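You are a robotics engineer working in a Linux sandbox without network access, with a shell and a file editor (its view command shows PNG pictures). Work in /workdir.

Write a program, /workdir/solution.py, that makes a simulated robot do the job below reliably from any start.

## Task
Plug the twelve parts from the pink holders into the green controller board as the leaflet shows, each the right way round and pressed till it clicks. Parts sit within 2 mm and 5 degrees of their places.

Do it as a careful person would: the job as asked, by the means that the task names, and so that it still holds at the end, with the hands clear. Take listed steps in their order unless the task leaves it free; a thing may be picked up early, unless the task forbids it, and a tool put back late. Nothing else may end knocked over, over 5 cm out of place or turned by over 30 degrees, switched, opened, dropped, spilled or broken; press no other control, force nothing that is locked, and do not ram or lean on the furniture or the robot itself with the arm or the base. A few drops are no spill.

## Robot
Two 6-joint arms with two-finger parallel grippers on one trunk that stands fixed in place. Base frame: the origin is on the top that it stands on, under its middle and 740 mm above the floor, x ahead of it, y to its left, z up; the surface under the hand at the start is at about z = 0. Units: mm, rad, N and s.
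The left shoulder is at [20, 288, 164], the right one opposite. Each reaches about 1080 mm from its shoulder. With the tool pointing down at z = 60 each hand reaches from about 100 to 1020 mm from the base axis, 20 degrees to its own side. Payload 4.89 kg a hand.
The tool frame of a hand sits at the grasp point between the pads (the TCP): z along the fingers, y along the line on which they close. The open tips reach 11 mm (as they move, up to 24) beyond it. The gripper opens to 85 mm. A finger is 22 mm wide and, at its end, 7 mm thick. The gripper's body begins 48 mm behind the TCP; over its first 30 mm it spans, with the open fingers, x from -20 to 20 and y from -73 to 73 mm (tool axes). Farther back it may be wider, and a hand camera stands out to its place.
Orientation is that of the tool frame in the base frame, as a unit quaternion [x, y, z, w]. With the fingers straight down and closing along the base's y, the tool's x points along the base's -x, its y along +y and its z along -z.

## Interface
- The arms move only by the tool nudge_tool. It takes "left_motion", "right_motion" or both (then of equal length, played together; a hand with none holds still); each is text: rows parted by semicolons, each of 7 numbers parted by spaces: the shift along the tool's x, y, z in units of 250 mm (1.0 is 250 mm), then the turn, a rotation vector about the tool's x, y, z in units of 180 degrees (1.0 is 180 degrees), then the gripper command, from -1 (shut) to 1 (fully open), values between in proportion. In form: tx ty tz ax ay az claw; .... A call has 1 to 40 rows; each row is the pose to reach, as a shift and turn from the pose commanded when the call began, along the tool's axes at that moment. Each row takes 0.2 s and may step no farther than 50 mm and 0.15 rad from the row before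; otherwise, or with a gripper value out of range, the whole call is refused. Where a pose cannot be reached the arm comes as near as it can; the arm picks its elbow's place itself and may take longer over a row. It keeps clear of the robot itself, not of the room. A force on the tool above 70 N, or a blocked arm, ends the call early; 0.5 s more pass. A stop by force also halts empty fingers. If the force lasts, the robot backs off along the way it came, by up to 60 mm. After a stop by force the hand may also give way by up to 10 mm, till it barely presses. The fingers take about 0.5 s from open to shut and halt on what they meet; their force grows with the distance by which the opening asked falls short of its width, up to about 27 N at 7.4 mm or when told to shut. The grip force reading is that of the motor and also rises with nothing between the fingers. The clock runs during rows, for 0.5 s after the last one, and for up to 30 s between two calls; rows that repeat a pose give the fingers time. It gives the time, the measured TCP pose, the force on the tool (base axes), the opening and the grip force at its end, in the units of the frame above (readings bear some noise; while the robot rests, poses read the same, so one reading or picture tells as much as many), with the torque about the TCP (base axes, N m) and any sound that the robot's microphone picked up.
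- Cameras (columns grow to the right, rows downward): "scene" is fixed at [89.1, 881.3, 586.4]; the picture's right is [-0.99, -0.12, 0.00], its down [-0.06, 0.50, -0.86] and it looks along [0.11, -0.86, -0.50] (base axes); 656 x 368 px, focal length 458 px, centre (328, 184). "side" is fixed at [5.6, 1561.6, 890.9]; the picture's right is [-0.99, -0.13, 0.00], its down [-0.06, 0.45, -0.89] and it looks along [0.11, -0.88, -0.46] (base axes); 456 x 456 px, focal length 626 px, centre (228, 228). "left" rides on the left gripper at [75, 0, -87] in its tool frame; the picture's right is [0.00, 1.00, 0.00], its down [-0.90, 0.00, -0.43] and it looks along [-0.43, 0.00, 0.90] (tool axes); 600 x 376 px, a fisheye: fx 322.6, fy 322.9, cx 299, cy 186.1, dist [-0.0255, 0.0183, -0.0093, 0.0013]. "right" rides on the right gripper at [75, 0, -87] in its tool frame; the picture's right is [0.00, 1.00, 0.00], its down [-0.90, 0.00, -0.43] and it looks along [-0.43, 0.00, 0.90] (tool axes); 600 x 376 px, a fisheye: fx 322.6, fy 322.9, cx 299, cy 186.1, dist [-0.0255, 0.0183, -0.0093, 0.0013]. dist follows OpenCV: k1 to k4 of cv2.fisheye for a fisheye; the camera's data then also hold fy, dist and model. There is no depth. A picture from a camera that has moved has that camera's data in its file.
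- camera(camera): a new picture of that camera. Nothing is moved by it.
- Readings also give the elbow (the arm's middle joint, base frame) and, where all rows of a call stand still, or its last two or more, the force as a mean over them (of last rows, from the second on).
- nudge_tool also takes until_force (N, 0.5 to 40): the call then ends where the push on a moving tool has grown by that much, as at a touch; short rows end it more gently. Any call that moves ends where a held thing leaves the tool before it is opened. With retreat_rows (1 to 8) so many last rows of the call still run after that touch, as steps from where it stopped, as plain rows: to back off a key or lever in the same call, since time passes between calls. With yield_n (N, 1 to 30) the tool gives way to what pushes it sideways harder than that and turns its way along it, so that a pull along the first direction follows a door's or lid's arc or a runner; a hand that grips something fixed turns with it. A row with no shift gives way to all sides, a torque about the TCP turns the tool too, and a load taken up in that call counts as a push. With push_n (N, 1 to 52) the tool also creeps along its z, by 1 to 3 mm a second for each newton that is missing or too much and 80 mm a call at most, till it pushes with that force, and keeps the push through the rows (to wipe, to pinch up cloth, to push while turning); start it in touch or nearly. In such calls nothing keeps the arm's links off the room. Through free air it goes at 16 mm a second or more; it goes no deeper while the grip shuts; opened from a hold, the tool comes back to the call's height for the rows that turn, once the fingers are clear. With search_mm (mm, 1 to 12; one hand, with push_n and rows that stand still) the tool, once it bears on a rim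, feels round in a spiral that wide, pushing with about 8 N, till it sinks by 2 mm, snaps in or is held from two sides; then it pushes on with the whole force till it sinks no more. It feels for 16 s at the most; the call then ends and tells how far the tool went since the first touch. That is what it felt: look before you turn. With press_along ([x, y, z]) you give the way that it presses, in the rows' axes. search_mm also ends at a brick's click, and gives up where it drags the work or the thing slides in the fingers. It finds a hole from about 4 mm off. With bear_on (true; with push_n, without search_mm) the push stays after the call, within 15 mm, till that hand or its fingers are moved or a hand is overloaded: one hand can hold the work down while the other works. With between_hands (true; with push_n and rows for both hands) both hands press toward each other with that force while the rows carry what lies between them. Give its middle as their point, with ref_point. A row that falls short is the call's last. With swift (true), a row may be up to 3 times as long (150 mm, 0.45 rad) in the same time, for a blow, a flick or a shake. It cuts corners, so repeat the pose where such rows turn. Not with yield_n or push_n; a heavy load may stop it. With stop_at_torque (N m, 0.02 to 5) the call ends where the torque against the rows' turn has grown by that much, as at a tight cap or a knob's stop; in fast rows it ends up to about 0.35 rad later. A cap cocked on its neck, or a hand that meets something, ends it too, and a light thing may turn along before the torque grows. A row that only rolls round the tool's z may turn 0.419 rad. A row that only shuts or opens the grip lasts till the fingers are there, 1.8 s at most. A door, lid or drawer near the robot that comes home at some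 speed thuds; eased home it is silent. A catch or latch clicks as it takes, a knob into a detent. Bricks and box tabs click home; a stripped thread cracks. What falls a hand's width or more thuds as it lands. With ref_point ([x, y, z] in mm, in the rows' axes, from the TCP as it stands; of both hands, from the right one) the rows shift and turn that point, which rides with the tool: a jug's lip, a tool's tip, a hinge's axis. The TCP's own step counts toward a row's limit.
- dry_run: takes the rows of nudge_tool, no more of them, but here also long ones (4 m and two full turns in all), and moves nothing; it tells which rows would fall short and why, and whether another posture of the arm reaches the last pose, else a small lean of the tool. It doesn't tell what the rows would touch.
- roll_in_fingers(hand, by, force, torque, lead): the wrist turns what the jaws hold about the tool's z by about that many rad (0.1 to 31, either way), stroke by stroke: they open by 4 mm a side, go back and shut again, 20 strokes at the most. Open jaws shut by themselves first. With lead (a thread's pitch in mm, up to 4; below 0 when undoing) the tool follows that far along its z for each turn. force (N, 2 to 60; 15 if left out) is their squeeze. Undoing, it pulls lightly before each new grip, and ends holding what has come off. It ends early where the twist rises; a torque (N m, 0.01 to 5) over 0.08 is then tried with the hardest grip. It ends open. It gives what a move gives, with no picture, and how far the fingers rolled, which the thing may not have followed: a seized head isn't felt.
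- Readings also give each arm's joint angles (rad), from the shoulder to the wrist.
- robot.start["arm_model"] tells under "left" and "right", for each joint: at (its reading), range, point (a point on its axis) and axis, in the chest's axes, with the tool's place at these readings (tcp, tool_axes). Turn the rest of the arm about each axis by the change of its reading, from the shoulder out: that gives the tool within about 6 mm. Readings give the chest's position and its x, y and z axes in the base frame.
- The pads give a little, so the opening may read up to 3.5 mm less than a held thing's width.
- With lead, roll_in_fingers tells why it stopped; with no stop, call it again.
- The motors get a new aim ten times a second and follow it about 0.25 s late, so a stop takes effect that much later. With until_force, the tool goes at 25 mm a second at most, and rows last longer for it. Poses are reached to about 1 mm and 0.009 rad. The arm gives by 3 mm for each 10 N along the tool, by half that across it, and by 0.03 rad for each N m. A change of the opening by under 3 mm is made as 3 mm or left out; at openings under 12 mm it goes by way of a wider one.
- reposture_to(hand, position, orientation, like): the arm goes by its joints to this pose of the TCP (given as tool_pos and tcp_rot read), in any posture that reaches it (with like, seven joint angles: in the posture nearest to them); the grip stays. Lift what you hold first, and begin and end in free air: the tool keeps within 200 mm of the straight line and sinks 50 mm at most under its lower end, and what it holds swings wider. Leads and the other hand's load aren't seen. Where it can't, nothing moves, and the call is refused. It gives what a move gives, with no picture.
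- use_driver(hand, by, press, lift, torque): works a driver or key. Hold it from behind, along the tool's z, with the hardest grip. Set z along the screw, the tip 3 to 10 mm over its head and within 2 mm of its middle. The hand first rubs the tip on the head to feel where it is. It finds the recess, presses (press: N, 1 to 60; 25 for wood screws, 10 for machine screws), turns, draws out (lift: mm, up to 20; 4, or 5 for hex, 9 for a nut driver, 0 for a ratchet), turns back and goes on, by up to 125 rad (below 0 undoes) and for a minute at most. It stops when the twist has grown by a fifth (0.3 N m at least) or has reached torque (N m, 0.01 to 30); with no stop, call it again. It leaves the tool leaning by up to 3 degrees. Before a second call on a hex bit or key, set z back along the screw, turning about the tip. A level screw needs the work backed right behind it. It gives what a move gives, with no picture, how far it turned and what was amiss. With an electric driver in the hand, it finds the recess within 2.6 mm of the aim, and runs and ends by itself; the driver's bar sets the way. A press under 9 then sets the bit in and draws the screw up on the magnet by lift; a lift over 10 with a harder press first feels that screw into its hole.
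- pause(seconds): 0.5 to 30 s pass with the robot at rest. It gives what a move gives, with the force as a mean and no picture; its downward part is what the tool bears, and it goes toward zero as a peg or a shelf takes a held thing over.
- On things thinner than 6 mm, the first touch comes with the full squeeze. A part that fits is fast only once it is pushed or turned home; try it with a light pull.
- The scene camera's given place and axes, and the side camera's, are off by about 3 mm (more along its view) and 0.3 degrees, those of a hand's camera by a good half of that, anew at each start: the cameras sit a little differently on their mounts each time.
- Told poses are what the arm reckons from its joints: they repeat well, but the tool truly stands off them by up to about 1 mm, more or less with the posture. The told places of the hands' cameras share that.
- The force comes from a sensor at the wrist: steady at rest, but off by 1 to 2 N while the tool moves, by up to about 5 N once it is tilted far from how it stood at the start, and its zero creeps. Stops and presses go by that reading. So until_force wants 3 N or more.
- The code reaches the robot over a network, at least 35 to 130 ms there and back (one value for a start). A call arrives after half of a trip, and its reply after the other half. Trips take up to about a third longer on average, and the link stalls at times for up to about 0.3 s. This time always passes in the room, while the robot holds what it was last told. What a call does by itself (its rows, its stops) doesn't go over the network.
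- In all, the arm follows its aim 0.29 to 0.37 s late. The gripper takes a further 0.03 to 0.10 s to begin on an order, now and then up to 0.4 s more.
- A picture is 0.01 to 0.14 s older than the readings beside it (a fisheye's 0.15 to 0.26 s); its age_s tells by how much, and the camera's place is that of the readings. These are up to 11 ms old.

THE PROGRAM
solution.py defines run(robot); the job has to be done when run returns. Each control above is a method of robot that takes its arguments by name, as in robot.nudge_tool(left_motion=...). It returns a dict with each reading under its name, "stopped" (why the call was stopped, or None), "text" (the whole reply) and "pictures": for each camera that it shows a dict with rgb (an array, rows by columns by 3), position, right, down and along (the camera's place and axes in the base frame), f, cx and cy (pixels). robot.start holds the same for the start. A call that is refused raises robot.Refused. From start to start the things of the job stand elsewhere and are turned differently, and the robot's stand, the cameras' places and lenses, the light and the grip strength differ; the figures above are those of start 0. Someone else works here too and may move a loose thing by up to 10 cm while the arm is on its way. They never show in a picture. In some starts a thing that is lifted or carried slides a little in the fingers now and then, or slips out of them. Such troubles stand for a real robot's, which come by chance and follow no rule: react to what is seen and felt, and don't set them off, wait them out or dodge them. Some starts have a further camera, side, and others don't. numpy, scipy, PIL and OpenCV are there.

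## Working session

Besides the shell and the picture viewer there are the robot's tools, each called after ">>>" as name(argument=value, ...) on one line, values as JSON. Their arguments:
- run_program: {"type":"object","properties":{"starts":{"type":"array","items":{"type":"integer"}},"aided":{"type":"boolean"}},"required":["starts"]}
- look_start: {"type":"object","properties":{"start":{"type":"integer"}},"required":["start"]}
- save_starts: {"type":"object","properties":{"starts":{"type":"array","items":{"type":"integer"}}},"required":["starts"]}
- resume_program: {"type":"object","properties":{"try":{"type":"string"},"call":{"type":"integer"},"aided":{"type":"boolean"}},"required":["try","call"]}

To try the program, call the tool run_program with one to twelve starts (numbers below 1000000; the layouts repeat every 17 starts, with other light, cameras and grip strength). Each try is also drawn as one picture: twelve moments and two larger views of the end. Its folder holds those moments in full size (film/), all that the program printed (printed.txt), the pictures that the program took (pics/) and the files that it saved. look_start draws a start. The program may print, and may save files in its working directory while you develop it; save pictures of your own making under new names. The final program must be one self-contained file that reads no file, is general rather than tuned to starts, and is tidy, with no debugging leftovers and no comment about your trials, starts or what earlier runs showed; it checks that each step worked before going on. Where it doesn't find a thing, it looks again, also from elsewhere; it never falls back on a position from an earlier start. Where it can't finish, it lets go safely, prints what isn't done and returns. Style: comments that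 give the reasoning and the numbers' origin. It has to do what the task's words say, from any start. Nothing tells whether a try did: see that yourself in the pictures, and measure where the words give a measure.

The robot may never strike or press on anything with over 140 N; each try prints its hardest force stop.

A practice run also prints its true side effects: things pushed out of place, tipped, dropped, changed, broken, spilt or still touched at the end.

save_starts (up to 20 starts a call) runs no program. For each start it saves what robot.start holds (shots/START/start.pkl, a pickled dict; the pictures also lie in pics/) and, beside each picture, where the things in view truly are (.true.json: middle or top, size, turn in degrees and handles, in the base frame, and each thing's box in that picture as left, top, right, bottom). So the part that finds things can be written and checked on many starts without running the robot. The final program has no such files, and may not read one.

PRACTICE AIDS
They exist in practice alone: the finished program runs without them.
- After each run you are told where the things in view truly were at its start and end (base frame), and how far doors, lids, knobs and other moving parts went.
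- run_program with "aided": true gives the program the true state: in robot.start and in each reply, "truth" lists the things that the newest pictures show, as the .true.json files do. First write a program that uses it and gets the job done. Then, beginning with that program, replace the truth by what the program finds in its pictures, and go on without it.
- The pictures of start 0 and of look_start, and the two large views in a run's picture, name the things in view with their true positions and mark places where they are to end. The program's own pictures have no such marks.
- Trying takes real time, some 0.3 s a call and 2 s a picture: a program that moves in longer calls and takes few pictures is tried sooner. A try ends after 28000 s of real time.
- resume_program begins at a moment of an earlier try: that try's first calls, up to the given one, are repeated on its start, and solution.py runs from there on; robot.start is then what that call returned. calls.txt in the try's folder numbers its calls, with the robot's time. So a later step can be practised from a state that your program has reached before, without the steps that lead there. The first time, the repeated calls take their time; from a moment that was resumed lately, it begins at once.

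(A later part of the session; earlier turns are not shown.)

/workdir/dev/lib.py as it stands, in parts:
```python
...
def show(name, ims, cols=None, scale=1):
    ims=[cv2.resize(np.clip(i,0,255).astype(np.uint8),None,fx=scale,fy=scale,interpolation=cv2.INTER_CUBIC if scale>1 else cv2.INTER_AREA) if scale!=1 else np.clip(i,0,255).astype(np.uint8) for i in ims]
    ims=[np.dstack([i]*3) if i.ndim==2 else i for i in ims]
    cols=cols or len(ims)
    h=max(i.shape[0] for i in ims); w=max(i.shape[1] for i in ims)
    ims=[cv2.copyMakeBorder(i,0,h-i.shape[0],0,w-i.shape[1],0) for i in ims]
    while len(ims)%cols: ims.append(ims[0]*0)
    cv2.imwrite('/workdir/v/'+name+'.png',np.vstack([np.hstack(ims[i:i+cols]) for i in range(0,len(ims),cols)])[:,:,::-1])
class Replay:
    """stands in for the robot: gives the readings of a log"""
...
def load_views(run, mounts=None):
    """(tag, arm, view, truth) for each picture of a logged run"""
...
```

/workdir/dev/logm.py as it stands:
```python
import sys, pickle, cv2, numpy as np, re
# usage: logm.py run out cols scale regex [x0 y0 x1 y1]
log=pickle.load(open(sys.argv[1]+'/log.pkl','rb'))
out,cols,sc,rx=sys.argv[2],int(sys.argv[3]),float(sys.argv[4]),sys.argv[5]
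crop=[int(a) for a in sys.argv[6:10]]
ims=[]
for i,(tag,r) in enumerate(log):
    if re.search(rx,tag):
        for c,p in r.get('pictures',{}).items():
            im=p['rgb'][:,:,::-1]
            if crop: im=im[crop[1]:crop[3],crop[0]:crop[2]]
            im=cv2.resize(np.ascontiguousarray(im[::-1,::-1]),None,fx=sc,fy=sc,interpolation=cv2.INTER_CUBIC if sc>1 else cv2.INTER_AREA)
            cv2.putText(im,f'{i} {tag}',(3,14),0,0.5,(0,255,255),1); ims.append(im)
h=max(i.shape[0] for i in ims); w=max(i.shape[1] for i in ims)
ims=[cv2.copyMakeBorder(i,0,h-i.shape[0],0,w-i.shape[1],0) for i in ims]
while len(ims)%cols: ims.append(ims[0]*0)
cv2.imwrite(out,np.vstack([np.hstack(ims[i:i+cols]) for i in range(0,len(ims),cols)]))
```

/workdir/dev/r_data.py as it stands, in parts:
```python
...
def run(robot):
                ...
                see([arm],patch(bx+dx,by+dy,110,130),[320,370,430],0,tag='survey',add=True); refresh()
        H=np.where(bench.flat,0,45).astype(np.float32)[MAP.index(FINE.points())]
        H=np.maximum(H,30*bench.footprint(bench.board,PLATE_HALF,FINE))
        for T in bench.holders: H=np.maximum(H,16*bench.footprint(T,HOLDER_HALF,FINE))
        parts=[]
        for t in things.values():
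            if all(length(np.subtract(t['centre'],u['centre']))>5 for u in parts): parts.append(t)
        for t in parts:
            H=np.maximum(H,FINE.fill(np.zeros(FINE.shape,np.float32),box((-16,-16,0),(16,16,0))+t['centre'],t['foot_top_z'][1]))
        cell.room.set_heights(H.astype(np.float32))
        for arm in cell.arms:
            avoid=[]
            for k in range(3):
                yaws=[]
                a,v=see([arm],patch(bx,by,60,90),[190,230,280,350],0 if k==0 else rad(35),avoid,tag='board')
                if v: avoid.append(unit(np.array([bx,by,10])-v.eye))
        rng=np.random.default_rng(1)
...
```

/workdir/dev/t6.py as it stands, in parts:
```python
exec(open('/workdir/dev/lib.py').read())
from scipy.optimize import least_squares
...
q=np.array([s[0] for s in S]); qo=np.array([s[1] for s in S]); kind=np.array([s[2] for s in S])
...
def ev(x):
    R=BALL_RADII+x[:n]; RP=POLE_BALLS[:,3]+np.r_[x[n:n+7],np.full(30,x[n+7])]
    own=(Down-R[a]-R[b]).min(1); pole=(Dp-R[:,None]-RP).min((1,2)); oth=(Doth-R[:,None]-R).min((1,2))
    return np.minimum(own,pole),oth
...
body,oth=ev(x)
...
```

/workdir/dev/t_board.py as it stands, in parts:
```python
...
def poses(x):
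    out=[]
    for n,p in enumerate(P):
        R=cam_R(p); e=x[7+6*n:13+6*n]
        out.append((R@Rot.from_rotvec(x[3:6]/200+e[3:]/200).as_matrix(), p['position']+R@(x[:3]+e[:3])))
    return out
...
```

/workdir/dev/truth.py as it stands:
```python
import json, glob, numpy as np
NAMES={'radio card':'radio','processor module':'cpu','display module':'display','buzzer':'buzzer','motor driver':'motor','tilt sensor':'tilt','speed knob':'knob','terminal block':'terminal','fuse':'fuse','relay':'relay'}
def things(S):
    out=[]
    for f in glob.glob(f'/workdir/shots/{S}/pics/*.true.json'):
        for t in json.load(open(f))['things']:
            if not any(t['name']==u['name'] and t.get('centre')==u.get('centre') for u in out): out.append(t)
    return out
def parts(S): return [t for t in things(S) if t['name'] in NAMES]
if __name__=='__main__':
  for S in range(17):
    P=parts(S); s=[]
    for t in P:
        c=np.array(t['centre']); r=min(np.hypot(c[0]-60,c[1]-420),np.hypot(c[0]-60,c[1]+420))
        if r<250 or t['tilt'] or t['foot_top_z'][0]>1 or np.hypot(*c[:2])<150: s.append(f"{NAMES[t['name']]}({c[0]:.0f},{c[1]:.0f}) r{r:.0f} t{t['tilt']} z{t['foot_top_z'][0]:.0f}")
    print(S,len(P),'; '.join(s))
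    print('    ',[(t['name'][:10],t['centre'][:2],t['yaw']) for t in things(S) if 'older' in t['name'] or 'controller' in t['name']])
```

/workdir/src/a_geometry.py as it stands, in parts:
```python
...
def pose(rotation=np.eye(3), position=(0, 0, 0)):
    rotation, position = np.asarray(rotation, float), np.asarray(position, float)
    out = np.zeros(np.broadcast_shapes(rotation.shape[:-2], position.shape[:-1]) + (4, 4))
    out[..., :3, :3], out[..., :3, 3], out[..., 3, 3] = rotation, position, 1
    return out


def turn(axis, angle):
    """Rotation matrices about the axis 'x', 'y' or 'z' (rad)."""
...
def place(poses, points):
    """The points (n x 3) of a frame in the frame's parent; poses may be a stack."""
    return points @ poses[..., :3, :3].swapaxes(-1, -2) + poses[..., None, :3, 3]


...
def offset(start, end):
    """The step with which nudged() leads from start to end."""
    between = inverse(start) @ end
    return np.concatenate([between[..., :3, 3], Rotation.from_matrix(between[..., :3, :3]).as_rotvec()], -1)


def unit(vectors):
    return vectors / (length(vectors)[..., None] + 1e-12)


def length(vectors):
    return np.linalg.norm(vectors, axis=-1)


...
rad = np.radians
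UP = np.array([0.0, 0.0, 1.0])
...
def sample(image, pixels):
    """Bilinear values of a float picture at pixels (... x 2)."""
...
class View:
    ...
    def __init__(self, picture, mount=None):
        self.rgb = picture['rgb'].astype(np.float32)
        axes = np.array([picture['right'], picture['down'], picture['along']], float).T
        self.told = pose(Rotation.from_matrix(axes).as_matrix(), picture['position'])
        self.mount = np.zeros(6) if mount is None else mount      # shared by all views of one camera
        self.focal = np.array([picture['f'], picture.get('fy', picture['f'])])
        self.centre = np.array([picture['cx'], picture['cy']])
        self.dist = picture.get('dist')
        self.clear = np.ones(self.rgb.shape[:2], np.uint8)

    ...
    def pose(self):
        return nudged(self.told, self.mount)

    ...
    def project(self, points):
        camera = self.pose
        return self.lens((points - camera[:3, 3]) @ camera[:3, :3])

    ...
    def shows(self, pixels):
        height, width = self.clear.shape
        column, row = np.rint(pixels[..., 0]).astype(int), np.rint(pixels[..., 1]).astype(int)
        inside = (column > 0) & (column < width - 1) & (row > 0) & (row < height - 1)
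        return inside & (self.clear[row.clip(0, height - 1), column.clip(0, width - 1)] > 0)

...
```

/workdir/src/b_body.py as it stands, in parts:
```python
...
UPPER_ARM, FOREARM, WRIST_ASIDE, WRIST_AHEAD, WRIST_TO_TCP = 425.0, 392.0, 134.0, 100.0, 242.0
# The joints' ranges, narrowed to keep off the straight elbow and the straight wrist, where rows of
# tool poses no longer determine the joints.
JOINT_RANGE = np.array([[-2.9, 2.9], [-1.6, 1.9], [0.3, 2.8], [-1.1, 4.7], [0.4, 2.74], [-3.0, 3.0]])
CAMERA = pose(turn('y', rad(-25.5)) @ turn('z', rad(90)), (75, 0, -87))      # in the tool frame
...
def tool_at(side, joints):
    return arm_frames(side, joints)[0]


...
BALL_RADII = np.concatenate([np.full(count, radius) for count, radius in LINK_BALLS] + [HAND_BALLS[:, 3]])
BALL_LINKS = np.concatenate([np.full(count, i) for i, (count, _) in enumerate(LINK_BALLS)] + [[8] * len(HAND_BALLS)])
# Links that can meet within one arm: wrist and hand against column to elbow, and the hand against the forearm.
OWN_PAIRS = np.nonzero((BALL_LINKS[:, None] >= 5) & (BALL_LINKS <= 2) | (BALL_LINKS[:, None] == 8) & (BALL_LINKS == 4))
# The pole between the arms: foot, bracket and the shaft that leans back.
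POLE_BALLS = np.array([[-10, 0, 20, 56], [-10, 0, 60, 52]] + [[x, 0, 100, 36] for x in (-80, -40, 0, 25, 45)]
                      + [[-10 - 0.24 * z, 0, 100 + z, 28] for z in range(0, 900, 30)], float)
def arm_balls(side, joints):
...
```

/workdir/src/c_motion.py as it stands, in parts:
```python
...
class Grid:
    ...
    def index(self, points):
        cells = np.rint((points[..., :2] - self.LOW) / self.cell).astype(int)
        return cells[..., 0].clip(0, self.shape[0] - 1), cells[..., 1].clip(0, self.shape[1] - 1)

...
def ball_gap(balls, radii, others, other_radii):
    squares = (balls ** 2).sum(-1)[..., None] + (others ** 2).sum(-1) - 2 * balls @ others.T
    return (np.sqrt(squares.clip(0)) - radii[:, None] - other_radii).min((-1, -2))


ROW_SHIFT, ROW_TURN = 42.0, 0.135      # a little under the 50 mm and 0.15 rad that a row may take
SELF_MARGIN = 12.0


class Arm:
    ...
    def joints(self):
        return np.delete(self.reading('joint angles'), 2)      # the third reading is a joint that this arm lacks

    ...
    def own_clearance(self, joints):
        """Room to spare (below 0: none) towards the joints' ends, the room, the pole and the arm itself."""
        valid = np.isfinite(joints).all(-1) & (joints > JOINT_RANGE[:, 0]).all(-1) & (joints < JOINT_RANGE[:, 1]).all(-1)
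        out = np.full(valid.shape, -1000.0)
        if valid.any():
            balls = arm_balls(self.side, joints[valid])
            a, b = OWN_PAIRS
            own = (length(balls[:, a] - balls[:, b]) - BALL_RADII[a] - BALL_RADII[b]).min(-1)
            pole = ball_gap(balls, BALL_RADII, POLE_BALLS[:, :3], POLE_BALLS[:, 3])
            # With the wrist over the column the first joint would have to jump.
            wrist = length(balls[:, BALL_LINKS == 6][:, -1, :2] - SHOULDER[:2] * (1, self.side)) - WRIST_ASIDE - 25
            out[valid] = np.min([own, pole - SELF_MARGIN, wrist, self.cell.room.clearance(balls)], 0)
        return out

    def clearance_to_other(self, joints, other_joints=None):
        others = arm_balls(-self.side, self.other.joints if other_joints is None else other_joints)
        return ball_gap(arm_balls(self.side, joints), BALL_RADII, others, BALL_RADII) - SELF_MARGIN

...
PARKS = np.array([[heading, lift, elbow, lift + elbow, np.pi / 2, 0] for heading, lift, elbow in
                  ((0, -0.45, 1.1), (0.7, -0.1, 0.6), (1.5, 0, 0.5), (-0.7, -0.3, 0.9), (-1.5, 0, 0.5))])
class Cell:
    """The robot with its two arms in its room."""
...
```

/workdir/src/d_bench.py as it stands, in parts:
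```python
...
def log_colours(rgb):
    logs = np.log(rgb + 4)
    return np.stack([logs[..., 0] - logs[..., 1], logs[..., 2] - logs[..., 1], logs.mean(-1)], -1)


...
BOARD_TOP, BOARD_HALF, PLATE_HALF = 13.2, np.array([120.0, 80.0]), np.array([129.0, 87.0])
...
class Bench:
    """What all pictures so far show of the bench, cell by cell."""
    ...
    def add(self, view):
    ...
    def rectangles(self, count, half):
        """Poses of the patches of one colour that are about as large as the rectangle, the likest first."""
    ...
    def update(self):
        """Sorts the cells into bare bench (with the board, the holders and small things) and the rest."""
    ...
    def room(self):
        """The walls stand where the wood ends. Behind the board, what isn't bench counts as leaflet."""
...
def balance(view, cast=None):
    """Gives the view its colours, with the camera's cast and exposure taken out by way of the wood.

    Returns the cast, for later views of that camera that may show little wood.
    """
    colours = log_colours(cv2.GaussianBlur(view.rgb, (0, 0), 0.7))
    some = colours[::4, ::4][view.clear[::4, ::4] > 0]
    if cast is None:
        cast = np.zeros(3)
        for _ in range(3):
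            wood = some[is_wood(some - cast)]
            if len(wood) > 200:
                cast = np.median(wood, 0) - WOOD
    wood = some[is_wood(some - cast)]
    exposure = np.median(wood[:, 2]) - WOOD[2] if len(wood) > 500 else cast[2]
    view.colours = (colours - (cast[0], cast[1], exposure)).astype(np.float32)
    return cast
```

```bash
cd /workdir; python - <<'EOF'
s=open('src/b_body.py').read()
s=s.replace("""# Links that can meet within one arm: wrist and hand against column to elbow, and the hand against the forearm.
OWN_PAIRS = np.nonzero((BALL_LINKS[:, None] >= 5) &""","""# Between its own parts the robot keeps more room than their shapes need; dry_run shows by how much.
KEEP_RADII = BALL_RADII + np.r_[24, 28, 18, 18, 16, 22, 22, 30, 10, 38, 24, 12, 10, 10, 6, 6, 10, 20, 20, 24, 34, 60,
                                4, 4, 4, 4, 4, 5, 7, 10, 15, 23, [3] * 12, 0, 3, 4, 7, 7, 16, 16, -10, 0, 2, -3]
# Links that can meet within one arm: wrist and hand against column to upper arm, and hand against forearm.
OWN_PAIRS = np.nonzero((BALL_LINKS[:, None] >= 6) &""")
s=s.replace("[0.3, 2.8]","[0.3, 2.75]")
s=s.replace("""# The joints' ranges, narrowed to keep off the straight elbow and the straight wrist, where rows of
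# tool poses no longer determine the joints.""","""# The joints' ranges, narrowed to keep the wrist off the column, and to keep off the straight elbow and the
# straight wrist, where rows of tool poses no longer determine the joints.""")
open('src/b_body.py','w').write(s)
s=open('src/c_motion.py').read()
s=s.replace("SELF_MARGIN = 12.0\n","")
s=s.replace("- BALL_RADII[a] - BALL_RADII[b])","- KEEP_RADII[a] - KEEP_RADII[b])")
s=s.replace("pole = ball_gap(balls, BALL_RADII, POLE_BALLS[:, :3], POLE_BALLS[:, 3])","pole = ball_gap(balls, KEEP_RADII, POLE_BALLS[:, :3], POLE_BALLS[:, 3] + 6)").replace("pole - SELF_MARGIN","pole")
s=s.replace("ball_gap(arm_balls(self.side, joints), BALL_RADII, others, BALL_RADII) - SELF_MARGIN","ball_gap(arm_balls(self.side, joints), KEEP_RADII, others, KEEP_RADII)")
open('src/c_motion.py','w').write(s)
EOF
cat >> dev/t6.py <<'EOF'
EOF
python - <<'EOF'
s=open('/workdir/dev/t6.py').read()
exec(s[:s.index("x=least")])
x=np.r_[KEEP_RADII-BALL_RADII,[6]*8]; body,oth=ev(x); m=np.minimum(body,oth)
for k in (1,2,3): print(np.percentile(m[kind==k],(0,5,25,50,75,90,95,98,100)))
for i in np.nonzero((kind>0)&(m>3))[0]: print(kind[i],q[i],qo[i][0],body[i].round(),oth[i].round(),tool_at(-1,q[i])[:3,3])
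class C: pass
c=Cell(Replay([(0,0,pickle.load(open('/workdir/shots/10/start.pkl','rb')))])); c.room.right_wall=-545; c.room.back_wall=690
for a in c.arms: print(a.own_clearance(PARKS))
print(c.arms[0].clearance_to_other(PARKS,PARKS[0]))
EOF
```

```text
[-43.73 -28.82 -15.57 -11.41  -5.26  -2.03  -0.53   4.79  11.36]
[-59.42 -40.96 -18.95 -13.08  -8.23  -4.45  -2.11   1.55  16.65]
[-12.07 -11.97 -10.9   -7.81  -4.26  -2.24  -1.59   1.76  20.75]
1 [-1.75 -0.97  2.36  1.23  1.94 -1.  ] 0.002 4.0 260.0 [  89.19 -524.73  235.94]
2 [1.08 0.4  1.29 2.18 2.03 0.48] 0.002 47.0 9.0 [391.72 248.3  368.99]
1 [-1.35 -0.97  2.53  1.51  1.2   1.17] 0.703 6.0 208.0 [ 304.98 -500.13  179.97]
1 [ 1.06  0.82  1.79  3.53  0.84 -0.41] 1.501 35.0 5.0 [148.93 346.14  87.35]
2 [ 1.12  0.63  1.37  1.65  1.02 -2.11] 1.501 39.0 17.0 [101.44 260.52 117.84]
2 [ 1.12  0.44  1.67  1.55  1.09 -2.15] -0.693 36.0 10.0 [ 49.08 127.63 110.24]
1 [ 1.09  0.97  1.06  2.34  0.91 -0.94] -0.002 19.0 9.0 [203.26 468.42  80.82]
3 [-1.53 -0.67  2.33  1.35  1.7   1.95] 0.7 21.0 211.0 [ 168.51 -563.62  202.55]
1 [1.07 0.69 1.42 1.79 0.88 1.01] 0.7 40.0 11.0 [115.66 282.92  81.54]
2 [ 1.05  0.87  0.68  1.31  1.53 -2.08] -1.497 36.0 4.0 [311.77 309.18 188.01]
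2 [ 1.05  0.64  1.23  1.89  1.53 -2.08] -1.497 50.0 5.0 [298.54 288.93 154.62]
[43.91 52.   52.   52.   30.4 ]
[  43.91   45.32   51.18   -3.62 -225.64]
[304.   307.82 272.66 292.51 503.04]
```

```bash
cd /workdir; cat >> dev/lib.py <<'EOF'
from truth import NAMES
def crop(v,c,size=50,px=200,up=None):
    """virtual pinhole view at point c"""
    z=unit(c-v.eye); x=unit(np.cross(z,up if up is not None else -v.pose[:3,1])); y=np.cross(z,x)
    g=(np.arange(px)-px/2+.5)*size/px
    G=c+g[None,:,None]*x+g[:,None,None]*y; p=v.project(G).astype(np.float32)
    return cv2.remap(v.rgb,p[...,0],p[...,1],cv2.INTER_CUBIC), (lambda P: (lambda Q: np.stack([Q@x,Q@y],-1)*px/size+px/2-.5)(v.eye+(P-v.eye)*(length(c-v.eye)/((P-v.eye)@z))[...,None]-c))
def part_sets(V):
    out={}
    for v in V:
        m=re.search(r'part (\w+) (-?\d+) (-?\d+)',v.tag)
        if m:
            c=np.array([float(m[2]),float(m[3])]); T=[t for t in v.truth if t['name'] in NAMES and length(t['centre'][:2]-c)<6]
            e=out.setdefault(m[0],[m[1],None,[]]); e[2].append(v)
            if T: e[1]=T[0]
    return [e for e in out.values() if e[1]]
RUNS=['015_start%d'%s for s in (18,19,24,26,31,33)]
EOF
cat > dev/t7.py <<'EOF'
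exec(open('/workdir/dev/lib.py').read())
ims={}
for run in RUNS:
    cell,V=load_views(run)
    for kind,t,vs in part_sets(V):
        for v in (vs*3)[:3]:
            im=crop(v,np.array(t['centre']),52,200)[0]; im=255*(im.clip(0,255)/255)**.75
            cv2.putText(im,f"{run[-2:]} {v.name[0]} y{t['yaw']:.0f} t{t['tilt']} d{length(v.eye-t['centre']):.0f}",(2,12),0,.4,(0,0,255)); ims.setdefault(kind,[]).append(im)
for n,ks in zip('ab',sys.argv[1:]): show(n,sum([ims[k][:18] for k in ks.split(',')],[]),9)
EOF
python dev/t7.py display,buzzer,knob terminal,fuse,relay
```

```text
(no output)
```

View /workdir/v/a.png

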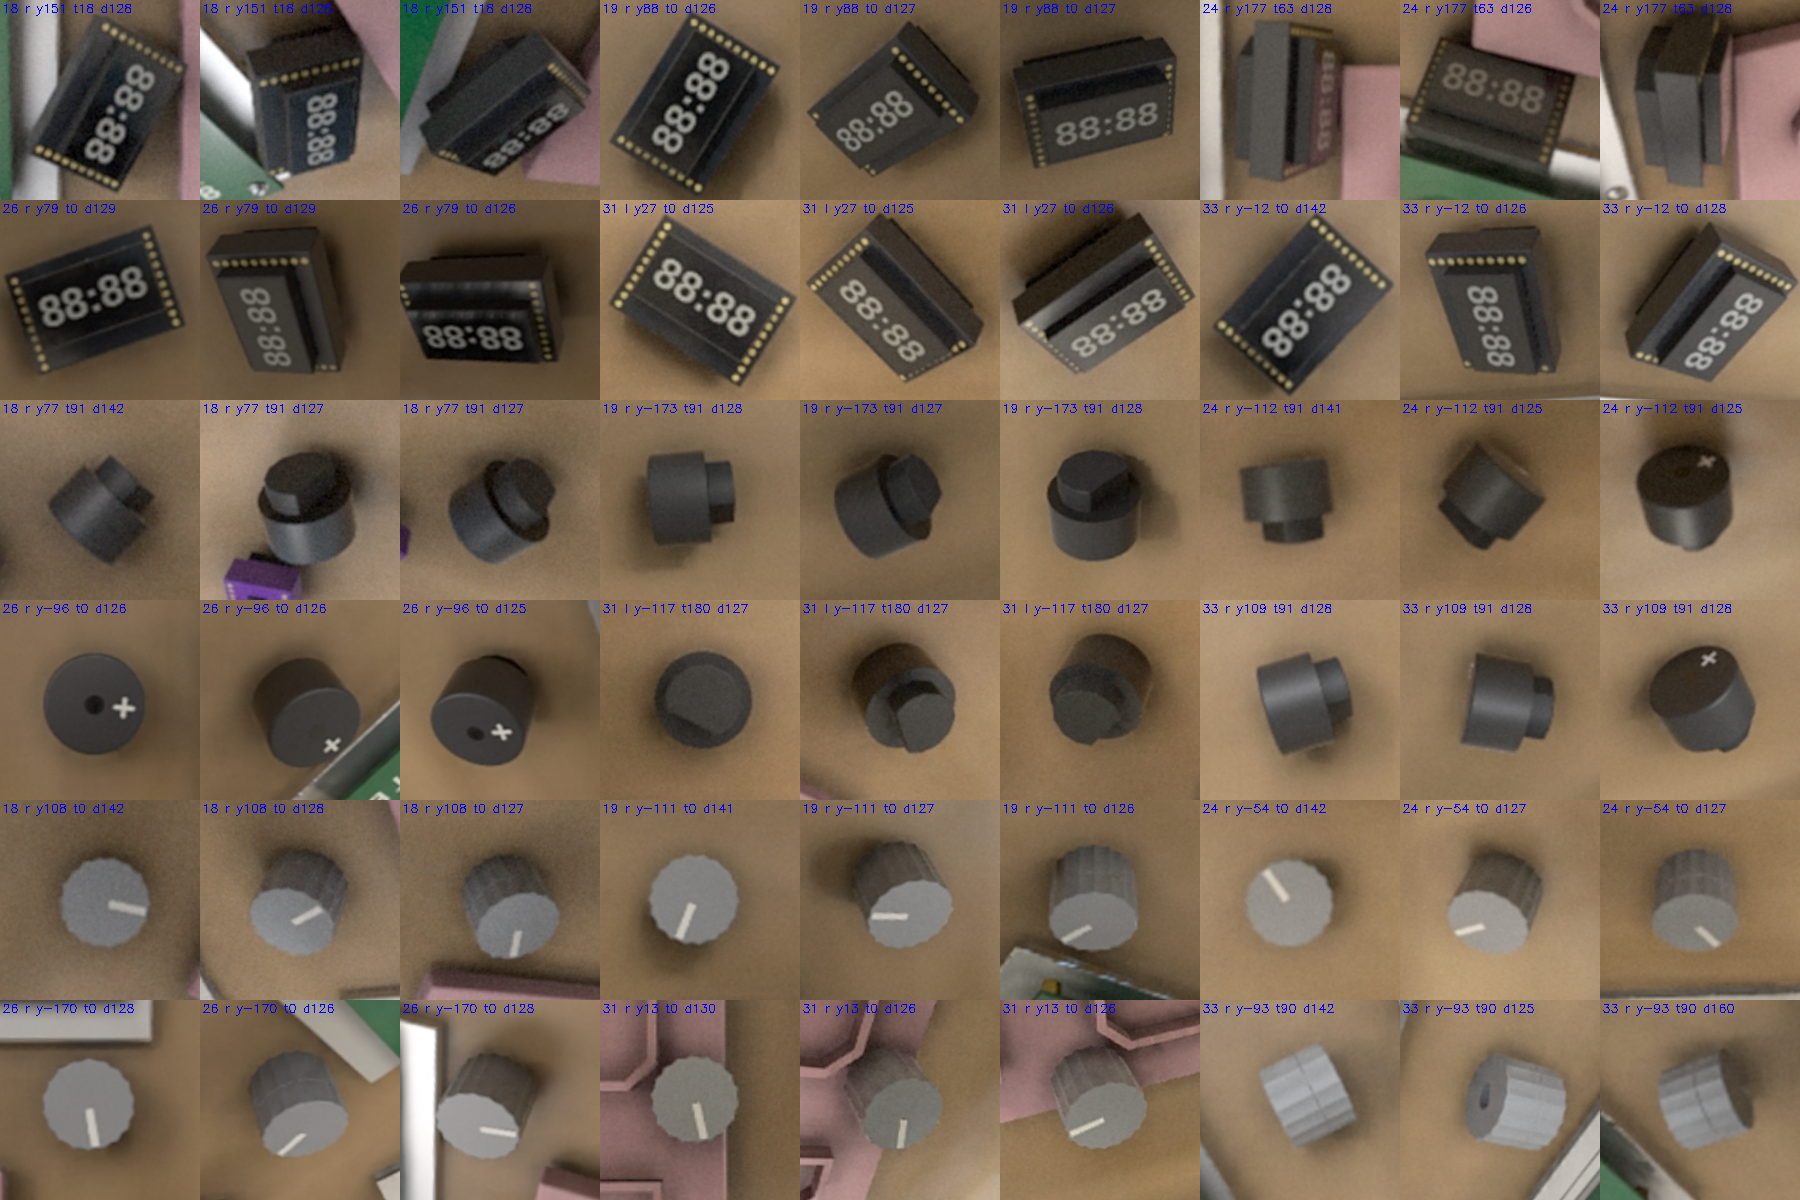

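View /workdir/v/b.png

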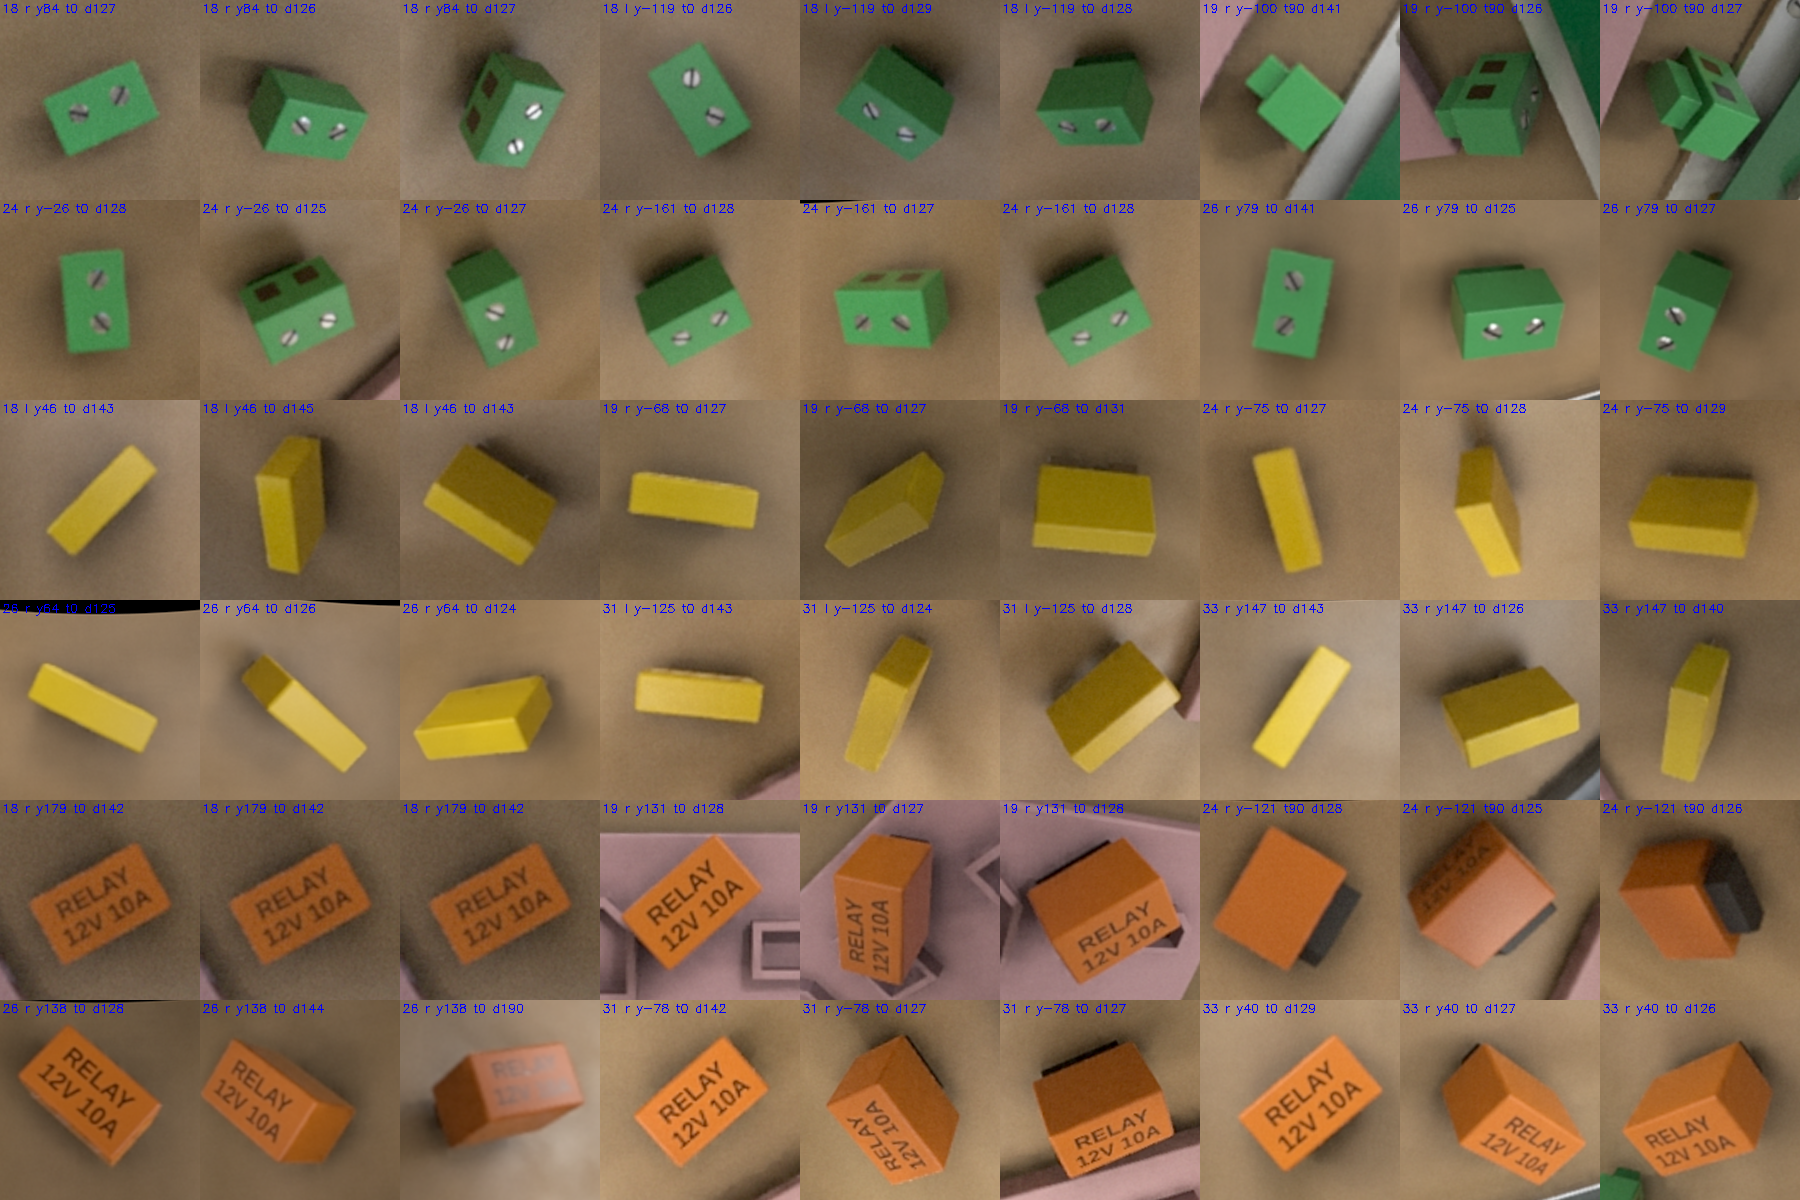

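```bash
cd /workdir; cat > src/e_board.py <<'EOF'


# ---------------------------------------------------------------- the board

def rectangle(width, depth, x=0.0, y=0.0, cut=0.0):
    """Corners, anticlockwise; `cut` takes off the corner at -x, -y, as the keys do."""
    w, d = width / 2, depth / 2
    corners = [(w, -d), (w, d), (-w, d)] + ([(-w, cut - d), (cut - w, -d)] if cut else [(-w, -d)])
    return np.array(corners) + (x, y)


def circle(diameter, x=0.0, y=0.0, count=24, flat=None):
    """A polygon, anticlockwise; `flat` cuts it off that far below its middle."""
    half = 0.0 if flat is None else np.arccos(2 * flat / diameter)
    angles = np.linspace(half, 2 * np.pi - half, count + 1)[:count + (flat is not None)] - np.pi / 2
    return diameter / 2 * np.c_[np.cos(angles), np.sin(angles)] + (x, y)


def outward(outline):
    sides = unit(np.roll(outline, -1, 0) - outline)
    return np.c_[sides[:, 1], -sides[:, 0]]


def grown(outline, by):
    normals = outward(outline)
    before = np.roll(normals, 1, 0)
    return outline + by * (normals + before) / (1 + (normals * before).sum(1))[:, None]


def at_height(outline, z):
    return np.c_[outline, np.full(len(outline), z)]


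def spread(start, end, spacing):
    """Points along a line, the ends left out."""
    count = max(1, round(length(end - start) / spacing))
    return start + (end - start) * (np.arange(count)[:, None] + 0.5) / count


# The plugs' outlines: the sockets' openings as measured in pictures, less the 0.3 mm of play on each side.
PLUGS = {'radio': rectangle(14, 26, cut=5.5), 'cpu': rectangle(28, 24, cut=5.5), 'display': rectangle(32, 20, cut=5.5),
         'buzzer': circle(18, count=9, flat=5.6), 'tilt': rectangle(16, 16, cut=5.5),
         'motor': rectangle(16, 22, cut=5.5), 'fuse': rectangle(24, 3.2), 'relay': rectangle(23, 11, cut=4.2),
         'terminal': rectangle(18, 9, cut=3.4)}
# The sockets in the leaflet's order, in the board's frame (x to the right of its print, y up).
SOCKETS = [('radio', -87, 53), ('cpu', -29, 53), ('display', 29, 53), ('buzzer', 87, 53), ('tilt', -29, 3),
           ('knob', 29, 3), ('motor', -87, 3), ('motor', 87, 3), ('fuse', -29, -47), ('relay', 29, -47),
           ('terminal', -87, -47), ('terminal', 87, -47)]
RIM_TOP, PLAY, RIM_WIDTH = 20.1, 0.3, 2.5
SHAFT_TOP = 29.0      # the knob has no socket: it goes on a shaft that stands on a grey block of the rims' height


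def rim_edges():
    """Points along both edges of the rims' tops, the directions in which the white ends, and their sockets."""
    points, normals, owners = [], [], []
    for index, (kind, x, y) in enumerate(SOCKETS):
        rings = ([(rectangle(17, 17), 1)] if kind == 'knob' else
                 [(grown(PLUGS[kind], PLAY), -1), (grown(PLUGS[kind], PLAY + RIM_WIDTH), 1)])
        for outline, sign in rings:
            corners = at_height(outline + (x, y), RIM_TOP)
            for start, end, normal in zip(corners, np.roll(corners, -1, 0), at_height(outward(outline), 0)):
                line = spread(start, end, 3.0)
                points += list(line)
                normals += [sign * normal] * len(line)
                owners += [index] * len(line)
    return np.array(points), np.array(normals), np.array(owners)


RIM_POINTS, RIM_NORMALS, RIM_OWNERS = rim_edges()


def across(view, points, tangents):
    """The points' pixels, and the unit normals in the picture of the edges that run through them."""
    pixels, further = view.project(np.array([points, points + 0.1 * tangents]))
    along = unit(further - pixels)
    return pixels, np.c_[along[:, 1], -along[:, 0]]


def find_edges(view, pixels, normals, reach, step_of):
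    """Looks along each normal for an edge within `reach` pixels, the strong and near rather than others.

    step_of turns the changes of colour along the way into the strength of the edge that is wanted.
    Returns how far off the edges are, and how clear (0 to 1).
    """
    offsets = np.arange(-np.ceil(reach) - 1.5, np.ceil(reach) + 1.6, 0.5)
    lines = pixels[:, None] + offsets[:, None] * normals[:, None]
    beside = normals[:, None, ::-1] * (1, -1)
    colours = sample(view.smooth, np.array([lines - beside, lines, lines + beside])).mean(0)
    strength = step_of((colours[:, 4:] - colours[:, :-4]) / (colours[:, 2:-2].mean(-1, keepdims=True) + 40))
    before, here, after, offsets = strength[:, :-2], strength[:, 1:-1], strength[:, 2:], offsets[3:-3]
    clarity = np.where((here >= before) & (here > after), here.clip(0) ** 2 / (here ** 2 + 0.12 ** 2), 0)
    best = np.arange(len(pixels)), (np.sqrt(here.clip(0)) * clarity * np.exp(-(offsets / reach) ** 2)).argmax(1)
    fraction = (after - before)[best] / np.maximum((4 * (2 * here - before - after))[best], 1e-6)
    return offsets[best[1]] + fraction.clip(-0.25, 0.25), clarity[best]


def fit_edges(values, spreads, match, reaches):
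    """Adjusts values so that a model's edges fall on the pictures'; a priori they are 0 +- spreads.

    match(values, reach) finds the edges. It returns a function that gives the model's distances from them
    for other values, and their weights. Returns the values and the share of edges that fit.
    """
    values, spreads = np.array(values, float), np.asarray(spreads, float)
    deltas = np.diag(np.minimum(spreads, 1) * 1e-3)
    for reach in reaches:
        distances, weights = match(values, reach)
        first = distances(values)
        slopes = np.stack([(distances(values + delta) - first) / delta.sum() for delta in deltas], 1)
        step = np.zeros(len(values))
        for _ in range(4):
            left = first + slopes @ step
            weighted = slopes.T * weights / (1 + (left / (0.3 * reach)) ** 2) ** 2
            step = -np.linalg.solve(weighted @ slopes + np.diag(spreads ** -2), weighted @ first + values / spreads ** 2)
        values += step
    return values, (weights * np.exp(-left ** 2)).sum() / max(len(left), 1)


def match_rims(view, board, points, normals, reach):
    """The rim points that the view shows, each with the line in the picture that it belongs on."""
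    seen = view.shows(view.project(place(board, points)))
    points, tangents = points[seen], np.cross(UP, normals[seen]) @ board[:3, :3].T
    pixels, normals = across(view, place(board, points), tangents)
    normals *= -1      # seen from above, this points away from the white
    offsets, weights = find_edges(view, pixels, normals, reach, lambda change: -change.mean(-1))
    return points, normals, (pixels * normals).sum(1) + offsets, weights


def rough_board(view, guess):
    """Slides and turns the pattern of the rims about the guess, both ways round, till it lies on white."""
    grid = np.stack(np.meshgrid(np.arange(-150, 151), np.arange(-150, 151), RIM_TOP), -1)[:, :, 0]
    pixels = view.project(place(guess, grid))
    white = sample(view.smooth, pixels).min(-1)
    white = (view.shows(pixels) * (white - cv2.blur(white, (9, 9)))).astype(np.float32)
    best = []
    for angle in rad(np.add.outer((0, 180), np.arange(-8, 8.1, 1.0)).ravel()):
        pattern = np.zeros((261, 261), np.float32)
        middles = np.rint((RIM_POINTS - RIM_NORMALS * RIM_WIDTH / 2) @ turn('z', angle).T + 130).astype(int)
        pattern[middles[:, 1], middles[:, 0]] = 1
        _, score, _, (x, y) = cv2.minMaxLoc(cv2.matchTemplate(white, pattern, cv2.TM_CCORR))
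        best.append((score, guess @ pose(turn('z', angle), (x - 20, y - 20, 0))))
    return max(best, key=lambda entry: entry[0])[1]


def fit_board(views, guess, spreads, mounts=(), use=slice(None), reaches=(4, 3, 2, 2, 1.5)):
    """The board's pose from its rims, and the share of them that fit. Also adjusts the camera mounts given.

    spreads: how far the guess may be off in x, y, z and about z.
    """
    def apply(values):
        for mount, part in zip(mounts, values[4:].reshape(-1, 6)):
            mount[:] = part
        return guess @ pose(turn('z', values[3]), values[:3])

    def match(values, reach):
        board = apply(values)
        found = [match_rims(view, board, RIM_POINTS[use], RIM_NORMALS[use], reach) for view in views]

        def distances(trial):
            moved = apply(trial)
            return np.concatenate([(view.project(place(moved, points)) * normals).sum(1) - lines
                                   for view, (points, normals, lines, _) in zip(views, found)])

        # The arm's own errors are the same for all edges of a picture, so that these count as few.
        return distances, np.concatenate([entry[3] for entry in found]) * 0.2

    # The cameras sit about 1.5 mm and 0.17 degrees off their told poses.
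    values, share = fit_edges(np.concatenate([np.zeros(4), *mounts]), [*spreads, *([1.2] * 3 + [0.003] * 3) * len(mounts)],
                              match, reaches)
    return apply(values), share / 0.2
EOF
python - <<'EOF'
s=open('/workdir/src/a_geometry.py').read()
s=s.replace("""        axes = np.array([picture""","""        self.smooth = cv2.GaussianBlur(self.rgb, (0, 0), 0.7)
        axes = np.array([picture""")
open('/workdir/src/a_geometry.py','w').write(s)
s=open('/workdir/src/d_bench.py').read()
s=s.replace("log_colours(cv2.GaussianBlur(view.rgb, (0, 0), 0.7))","log_colours(view.smooth)")
open('/workdir/src/d_bench.py','w').write(s)
EOF
cat >> dev/lib.py <<'EOF'
def prepared(run, verbose=False):
    cell,V=load_views(run); b=Bench(); casts={}
    for v in V:
        if v.name=='side': continue
        casts[v.name]=balance(v,casts.get(v.name))
        if 'part' not in v.tag and 'board' not in v.tag: b.add(v)
    g=[T for T in b.rectangles(b.green,BOARD_HALF) if T[0,3]<600][0]
    B=[v for v in V if 'board' in v.tag]; T=rough_board(min(B,key=lambda v:length(v.eye-g[:3,3])),g)
    B+=[v for v in V if 'survey' in v.tag]
    T,share=fit_board(B,T,(5,5,.3,.03),[a.mount for a in cell.arms],reaches=(5,4,3,2,2,1.5,1.5))
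    if verbose:
        print(run,T[:3,3],np.degrees(np.arctan2(T[1,0],T[0,0])).round(2),round(share,2),*[a.mount*(1,1,1,57.3,57.3,57.3) for a in cell.arms])
        print('   ',*[ (lambda r:f'{v.name[0]} {offset(T,r[0])[[0,1]]} {r[1]:.2f}')(fit_board([v],T,(3,3,.01,.01))) for v in B[:6]])
    b.board=T; b.update(); return cell,V,b
EOF
python - <<'EOF'
exec(open('/workdir/dev/lib.py').read())
for run in RUNS:
    t=time.time(); prepared(run,True)
print(time.time()-t)
EOF
```

```text
015_start18 [310.39 -90.6   -0.05] -90.09 0.48 [-0.65  1.03 -0.63  0.06  0.02 -0.06] [-0.28 -1.15  0.11  0.09  0.13  0.03]
    l [ 0.33 -0.  ] 0.52 l [0.19 0.06] 0.52 l [-0.1  -0.03] 0.55 r [-0.05 -0.05] 0.50 r [-0.02  0.64] 0.52 r [0.06 0.48] 0.52
015_start19 [ 309.73 -490.28   -0.08] -90.02 0.5 [ 0.65  1.11 -1.9  -0.11 -0.01 -0.05] [ 1.28 -0.4   1.63  0.12  0.12  0.15]
    l [ 0.08 -0.28] 0.48 l [-0.15  0.03] 0.54 l [0.3  0.04] 0.53 r [0.05 0.4 ] 0.56 r [0.03 0.01] 0.64 r [ 0.09 -0.06] 0.63
015_start24 [309.75 -90.22  -0.25] -90.13 0.47 [-0.03  1.91 -0.29 -0.09 -0.04 -0.05] [ 1.04 -0.61 -0.88  0.01  0.02  0.09]
    l [-0.01  0.76] 0.64 l [-0.02 -0.14] 0.61 l [ 0.07 -0.23] 0.62 r [0.02 0.06] 0.41 r [0.1  0.23] 0.47 r [0.15 0.57] 0.47
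015_start26 [260.13 -39.6    0.06] -90.09 0.54 [-0.21  0.11  1.21  0.11 -0.01 -0.06] [ 2.09 -1.61  1.82  0.01  0.17  0.15]
    l [0.03 0.09] 0.66 l [-0.1  -0.06] 0.65 l [-0.04 -0.22] 0.67 r [0.21 0.02] 0.48 r [ 0.4  -0.06] 0.61 r [-0.44 -0.09] 0.58
015_start31 [311.48 -89.69  -0.07] -90.02 0.55 [ 0.26  0.7   3.01  0.06 -0.02  0.07] [ 0.08  0.27 -2.58 -0.01  0.06  0.07]
    l [-0.04  0.08] 0.54 l [ 0.04 -0.41] 0.56 l [ 0.11 -0.13] 0.58 r [ 0.16 -0.05] 0.61 r [-0.14  0.22] 0.67 r [0.13 0.04] 0.64
015_start33 [311.33 -40.36   0.05] -89.99 0.53 [ 0.12  0.65 -0.99  0.02  0.03  0.04] [-1.04 -0.61  2.39  0.03  0.2  -0.06]
    l [0.65 0.07] 0.61 l [ 0.45 -0.11] 0.66 l [-0.07  0.15] 0.65 r [-0.02 -0.05] 0.52 r [0.05 0.64] 0.55 r [-0.55 -0.05] 0.55
1.8749492168426514
```

```bash
cd /workdir; cat > dev/t8.py <<'EOF'
exec(open('/workdir/dev/lib.py').read())
sets=[]
for run in RUNS:
    cell,V,b=prepared(run)
    for kind,t,vs in part_sets(V): sets.append((run,kind,t,vs))
    for v in V:
        if 'part' not in v.tag: v.rgb=v.smooth=v.colours=None
TOP={'cpu':13.5,'radio':16,'display':15,'buzzer':20.5,'tilt':14.5,'motor':16,'knob':17,'fuse':26.5,'relay':28.5,'terminal':21.5}
ims=[]
for kind in TOP:
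    n=0
    for run,k,t,vs in sets:
        if k!=kind or t['tilt'] or run[-2:] not in ('19','31','26') or n>=2: continue
        T=pose(turn('z',rad(t['yaw'])),(*t['centre'][:2],t['foot_top_z'][0])); g=(np.arange(360)-179.5)/8
        G=np.stack(np.broadcast_arrays(g[None],-g[:,None],TOP[kind]),-1); p=vs[0].project(place(T,G)).astype(np.float32)
        im=255*(cv2.remap(vs[0].rgb,p[...,0],p[...,1],cv2.INTER_CUBIC).clip(0,255)/255)**.7
        for a in range(-20,21,5):
            for c in range(-20,21,5): cv2.circle(im,(180+8*a,180+8*c),1+(a==0 and c==0),(0,255,255),-1)
        cv2.putText(im,f"{kind} {t['size']} {t['foot_top_z']}",(2,12),0,.4,(0,0,255)); ims.append(im); n+=1
show('a',ims,5)
EOF
python dev/t8.py; python dev/logm.py runs/006_start17 v/b.png 10 1 '(cpu|motor|radio|fuse|term|knob)_side[15678]' 210 60 390 290
```

```text
(no output)
```

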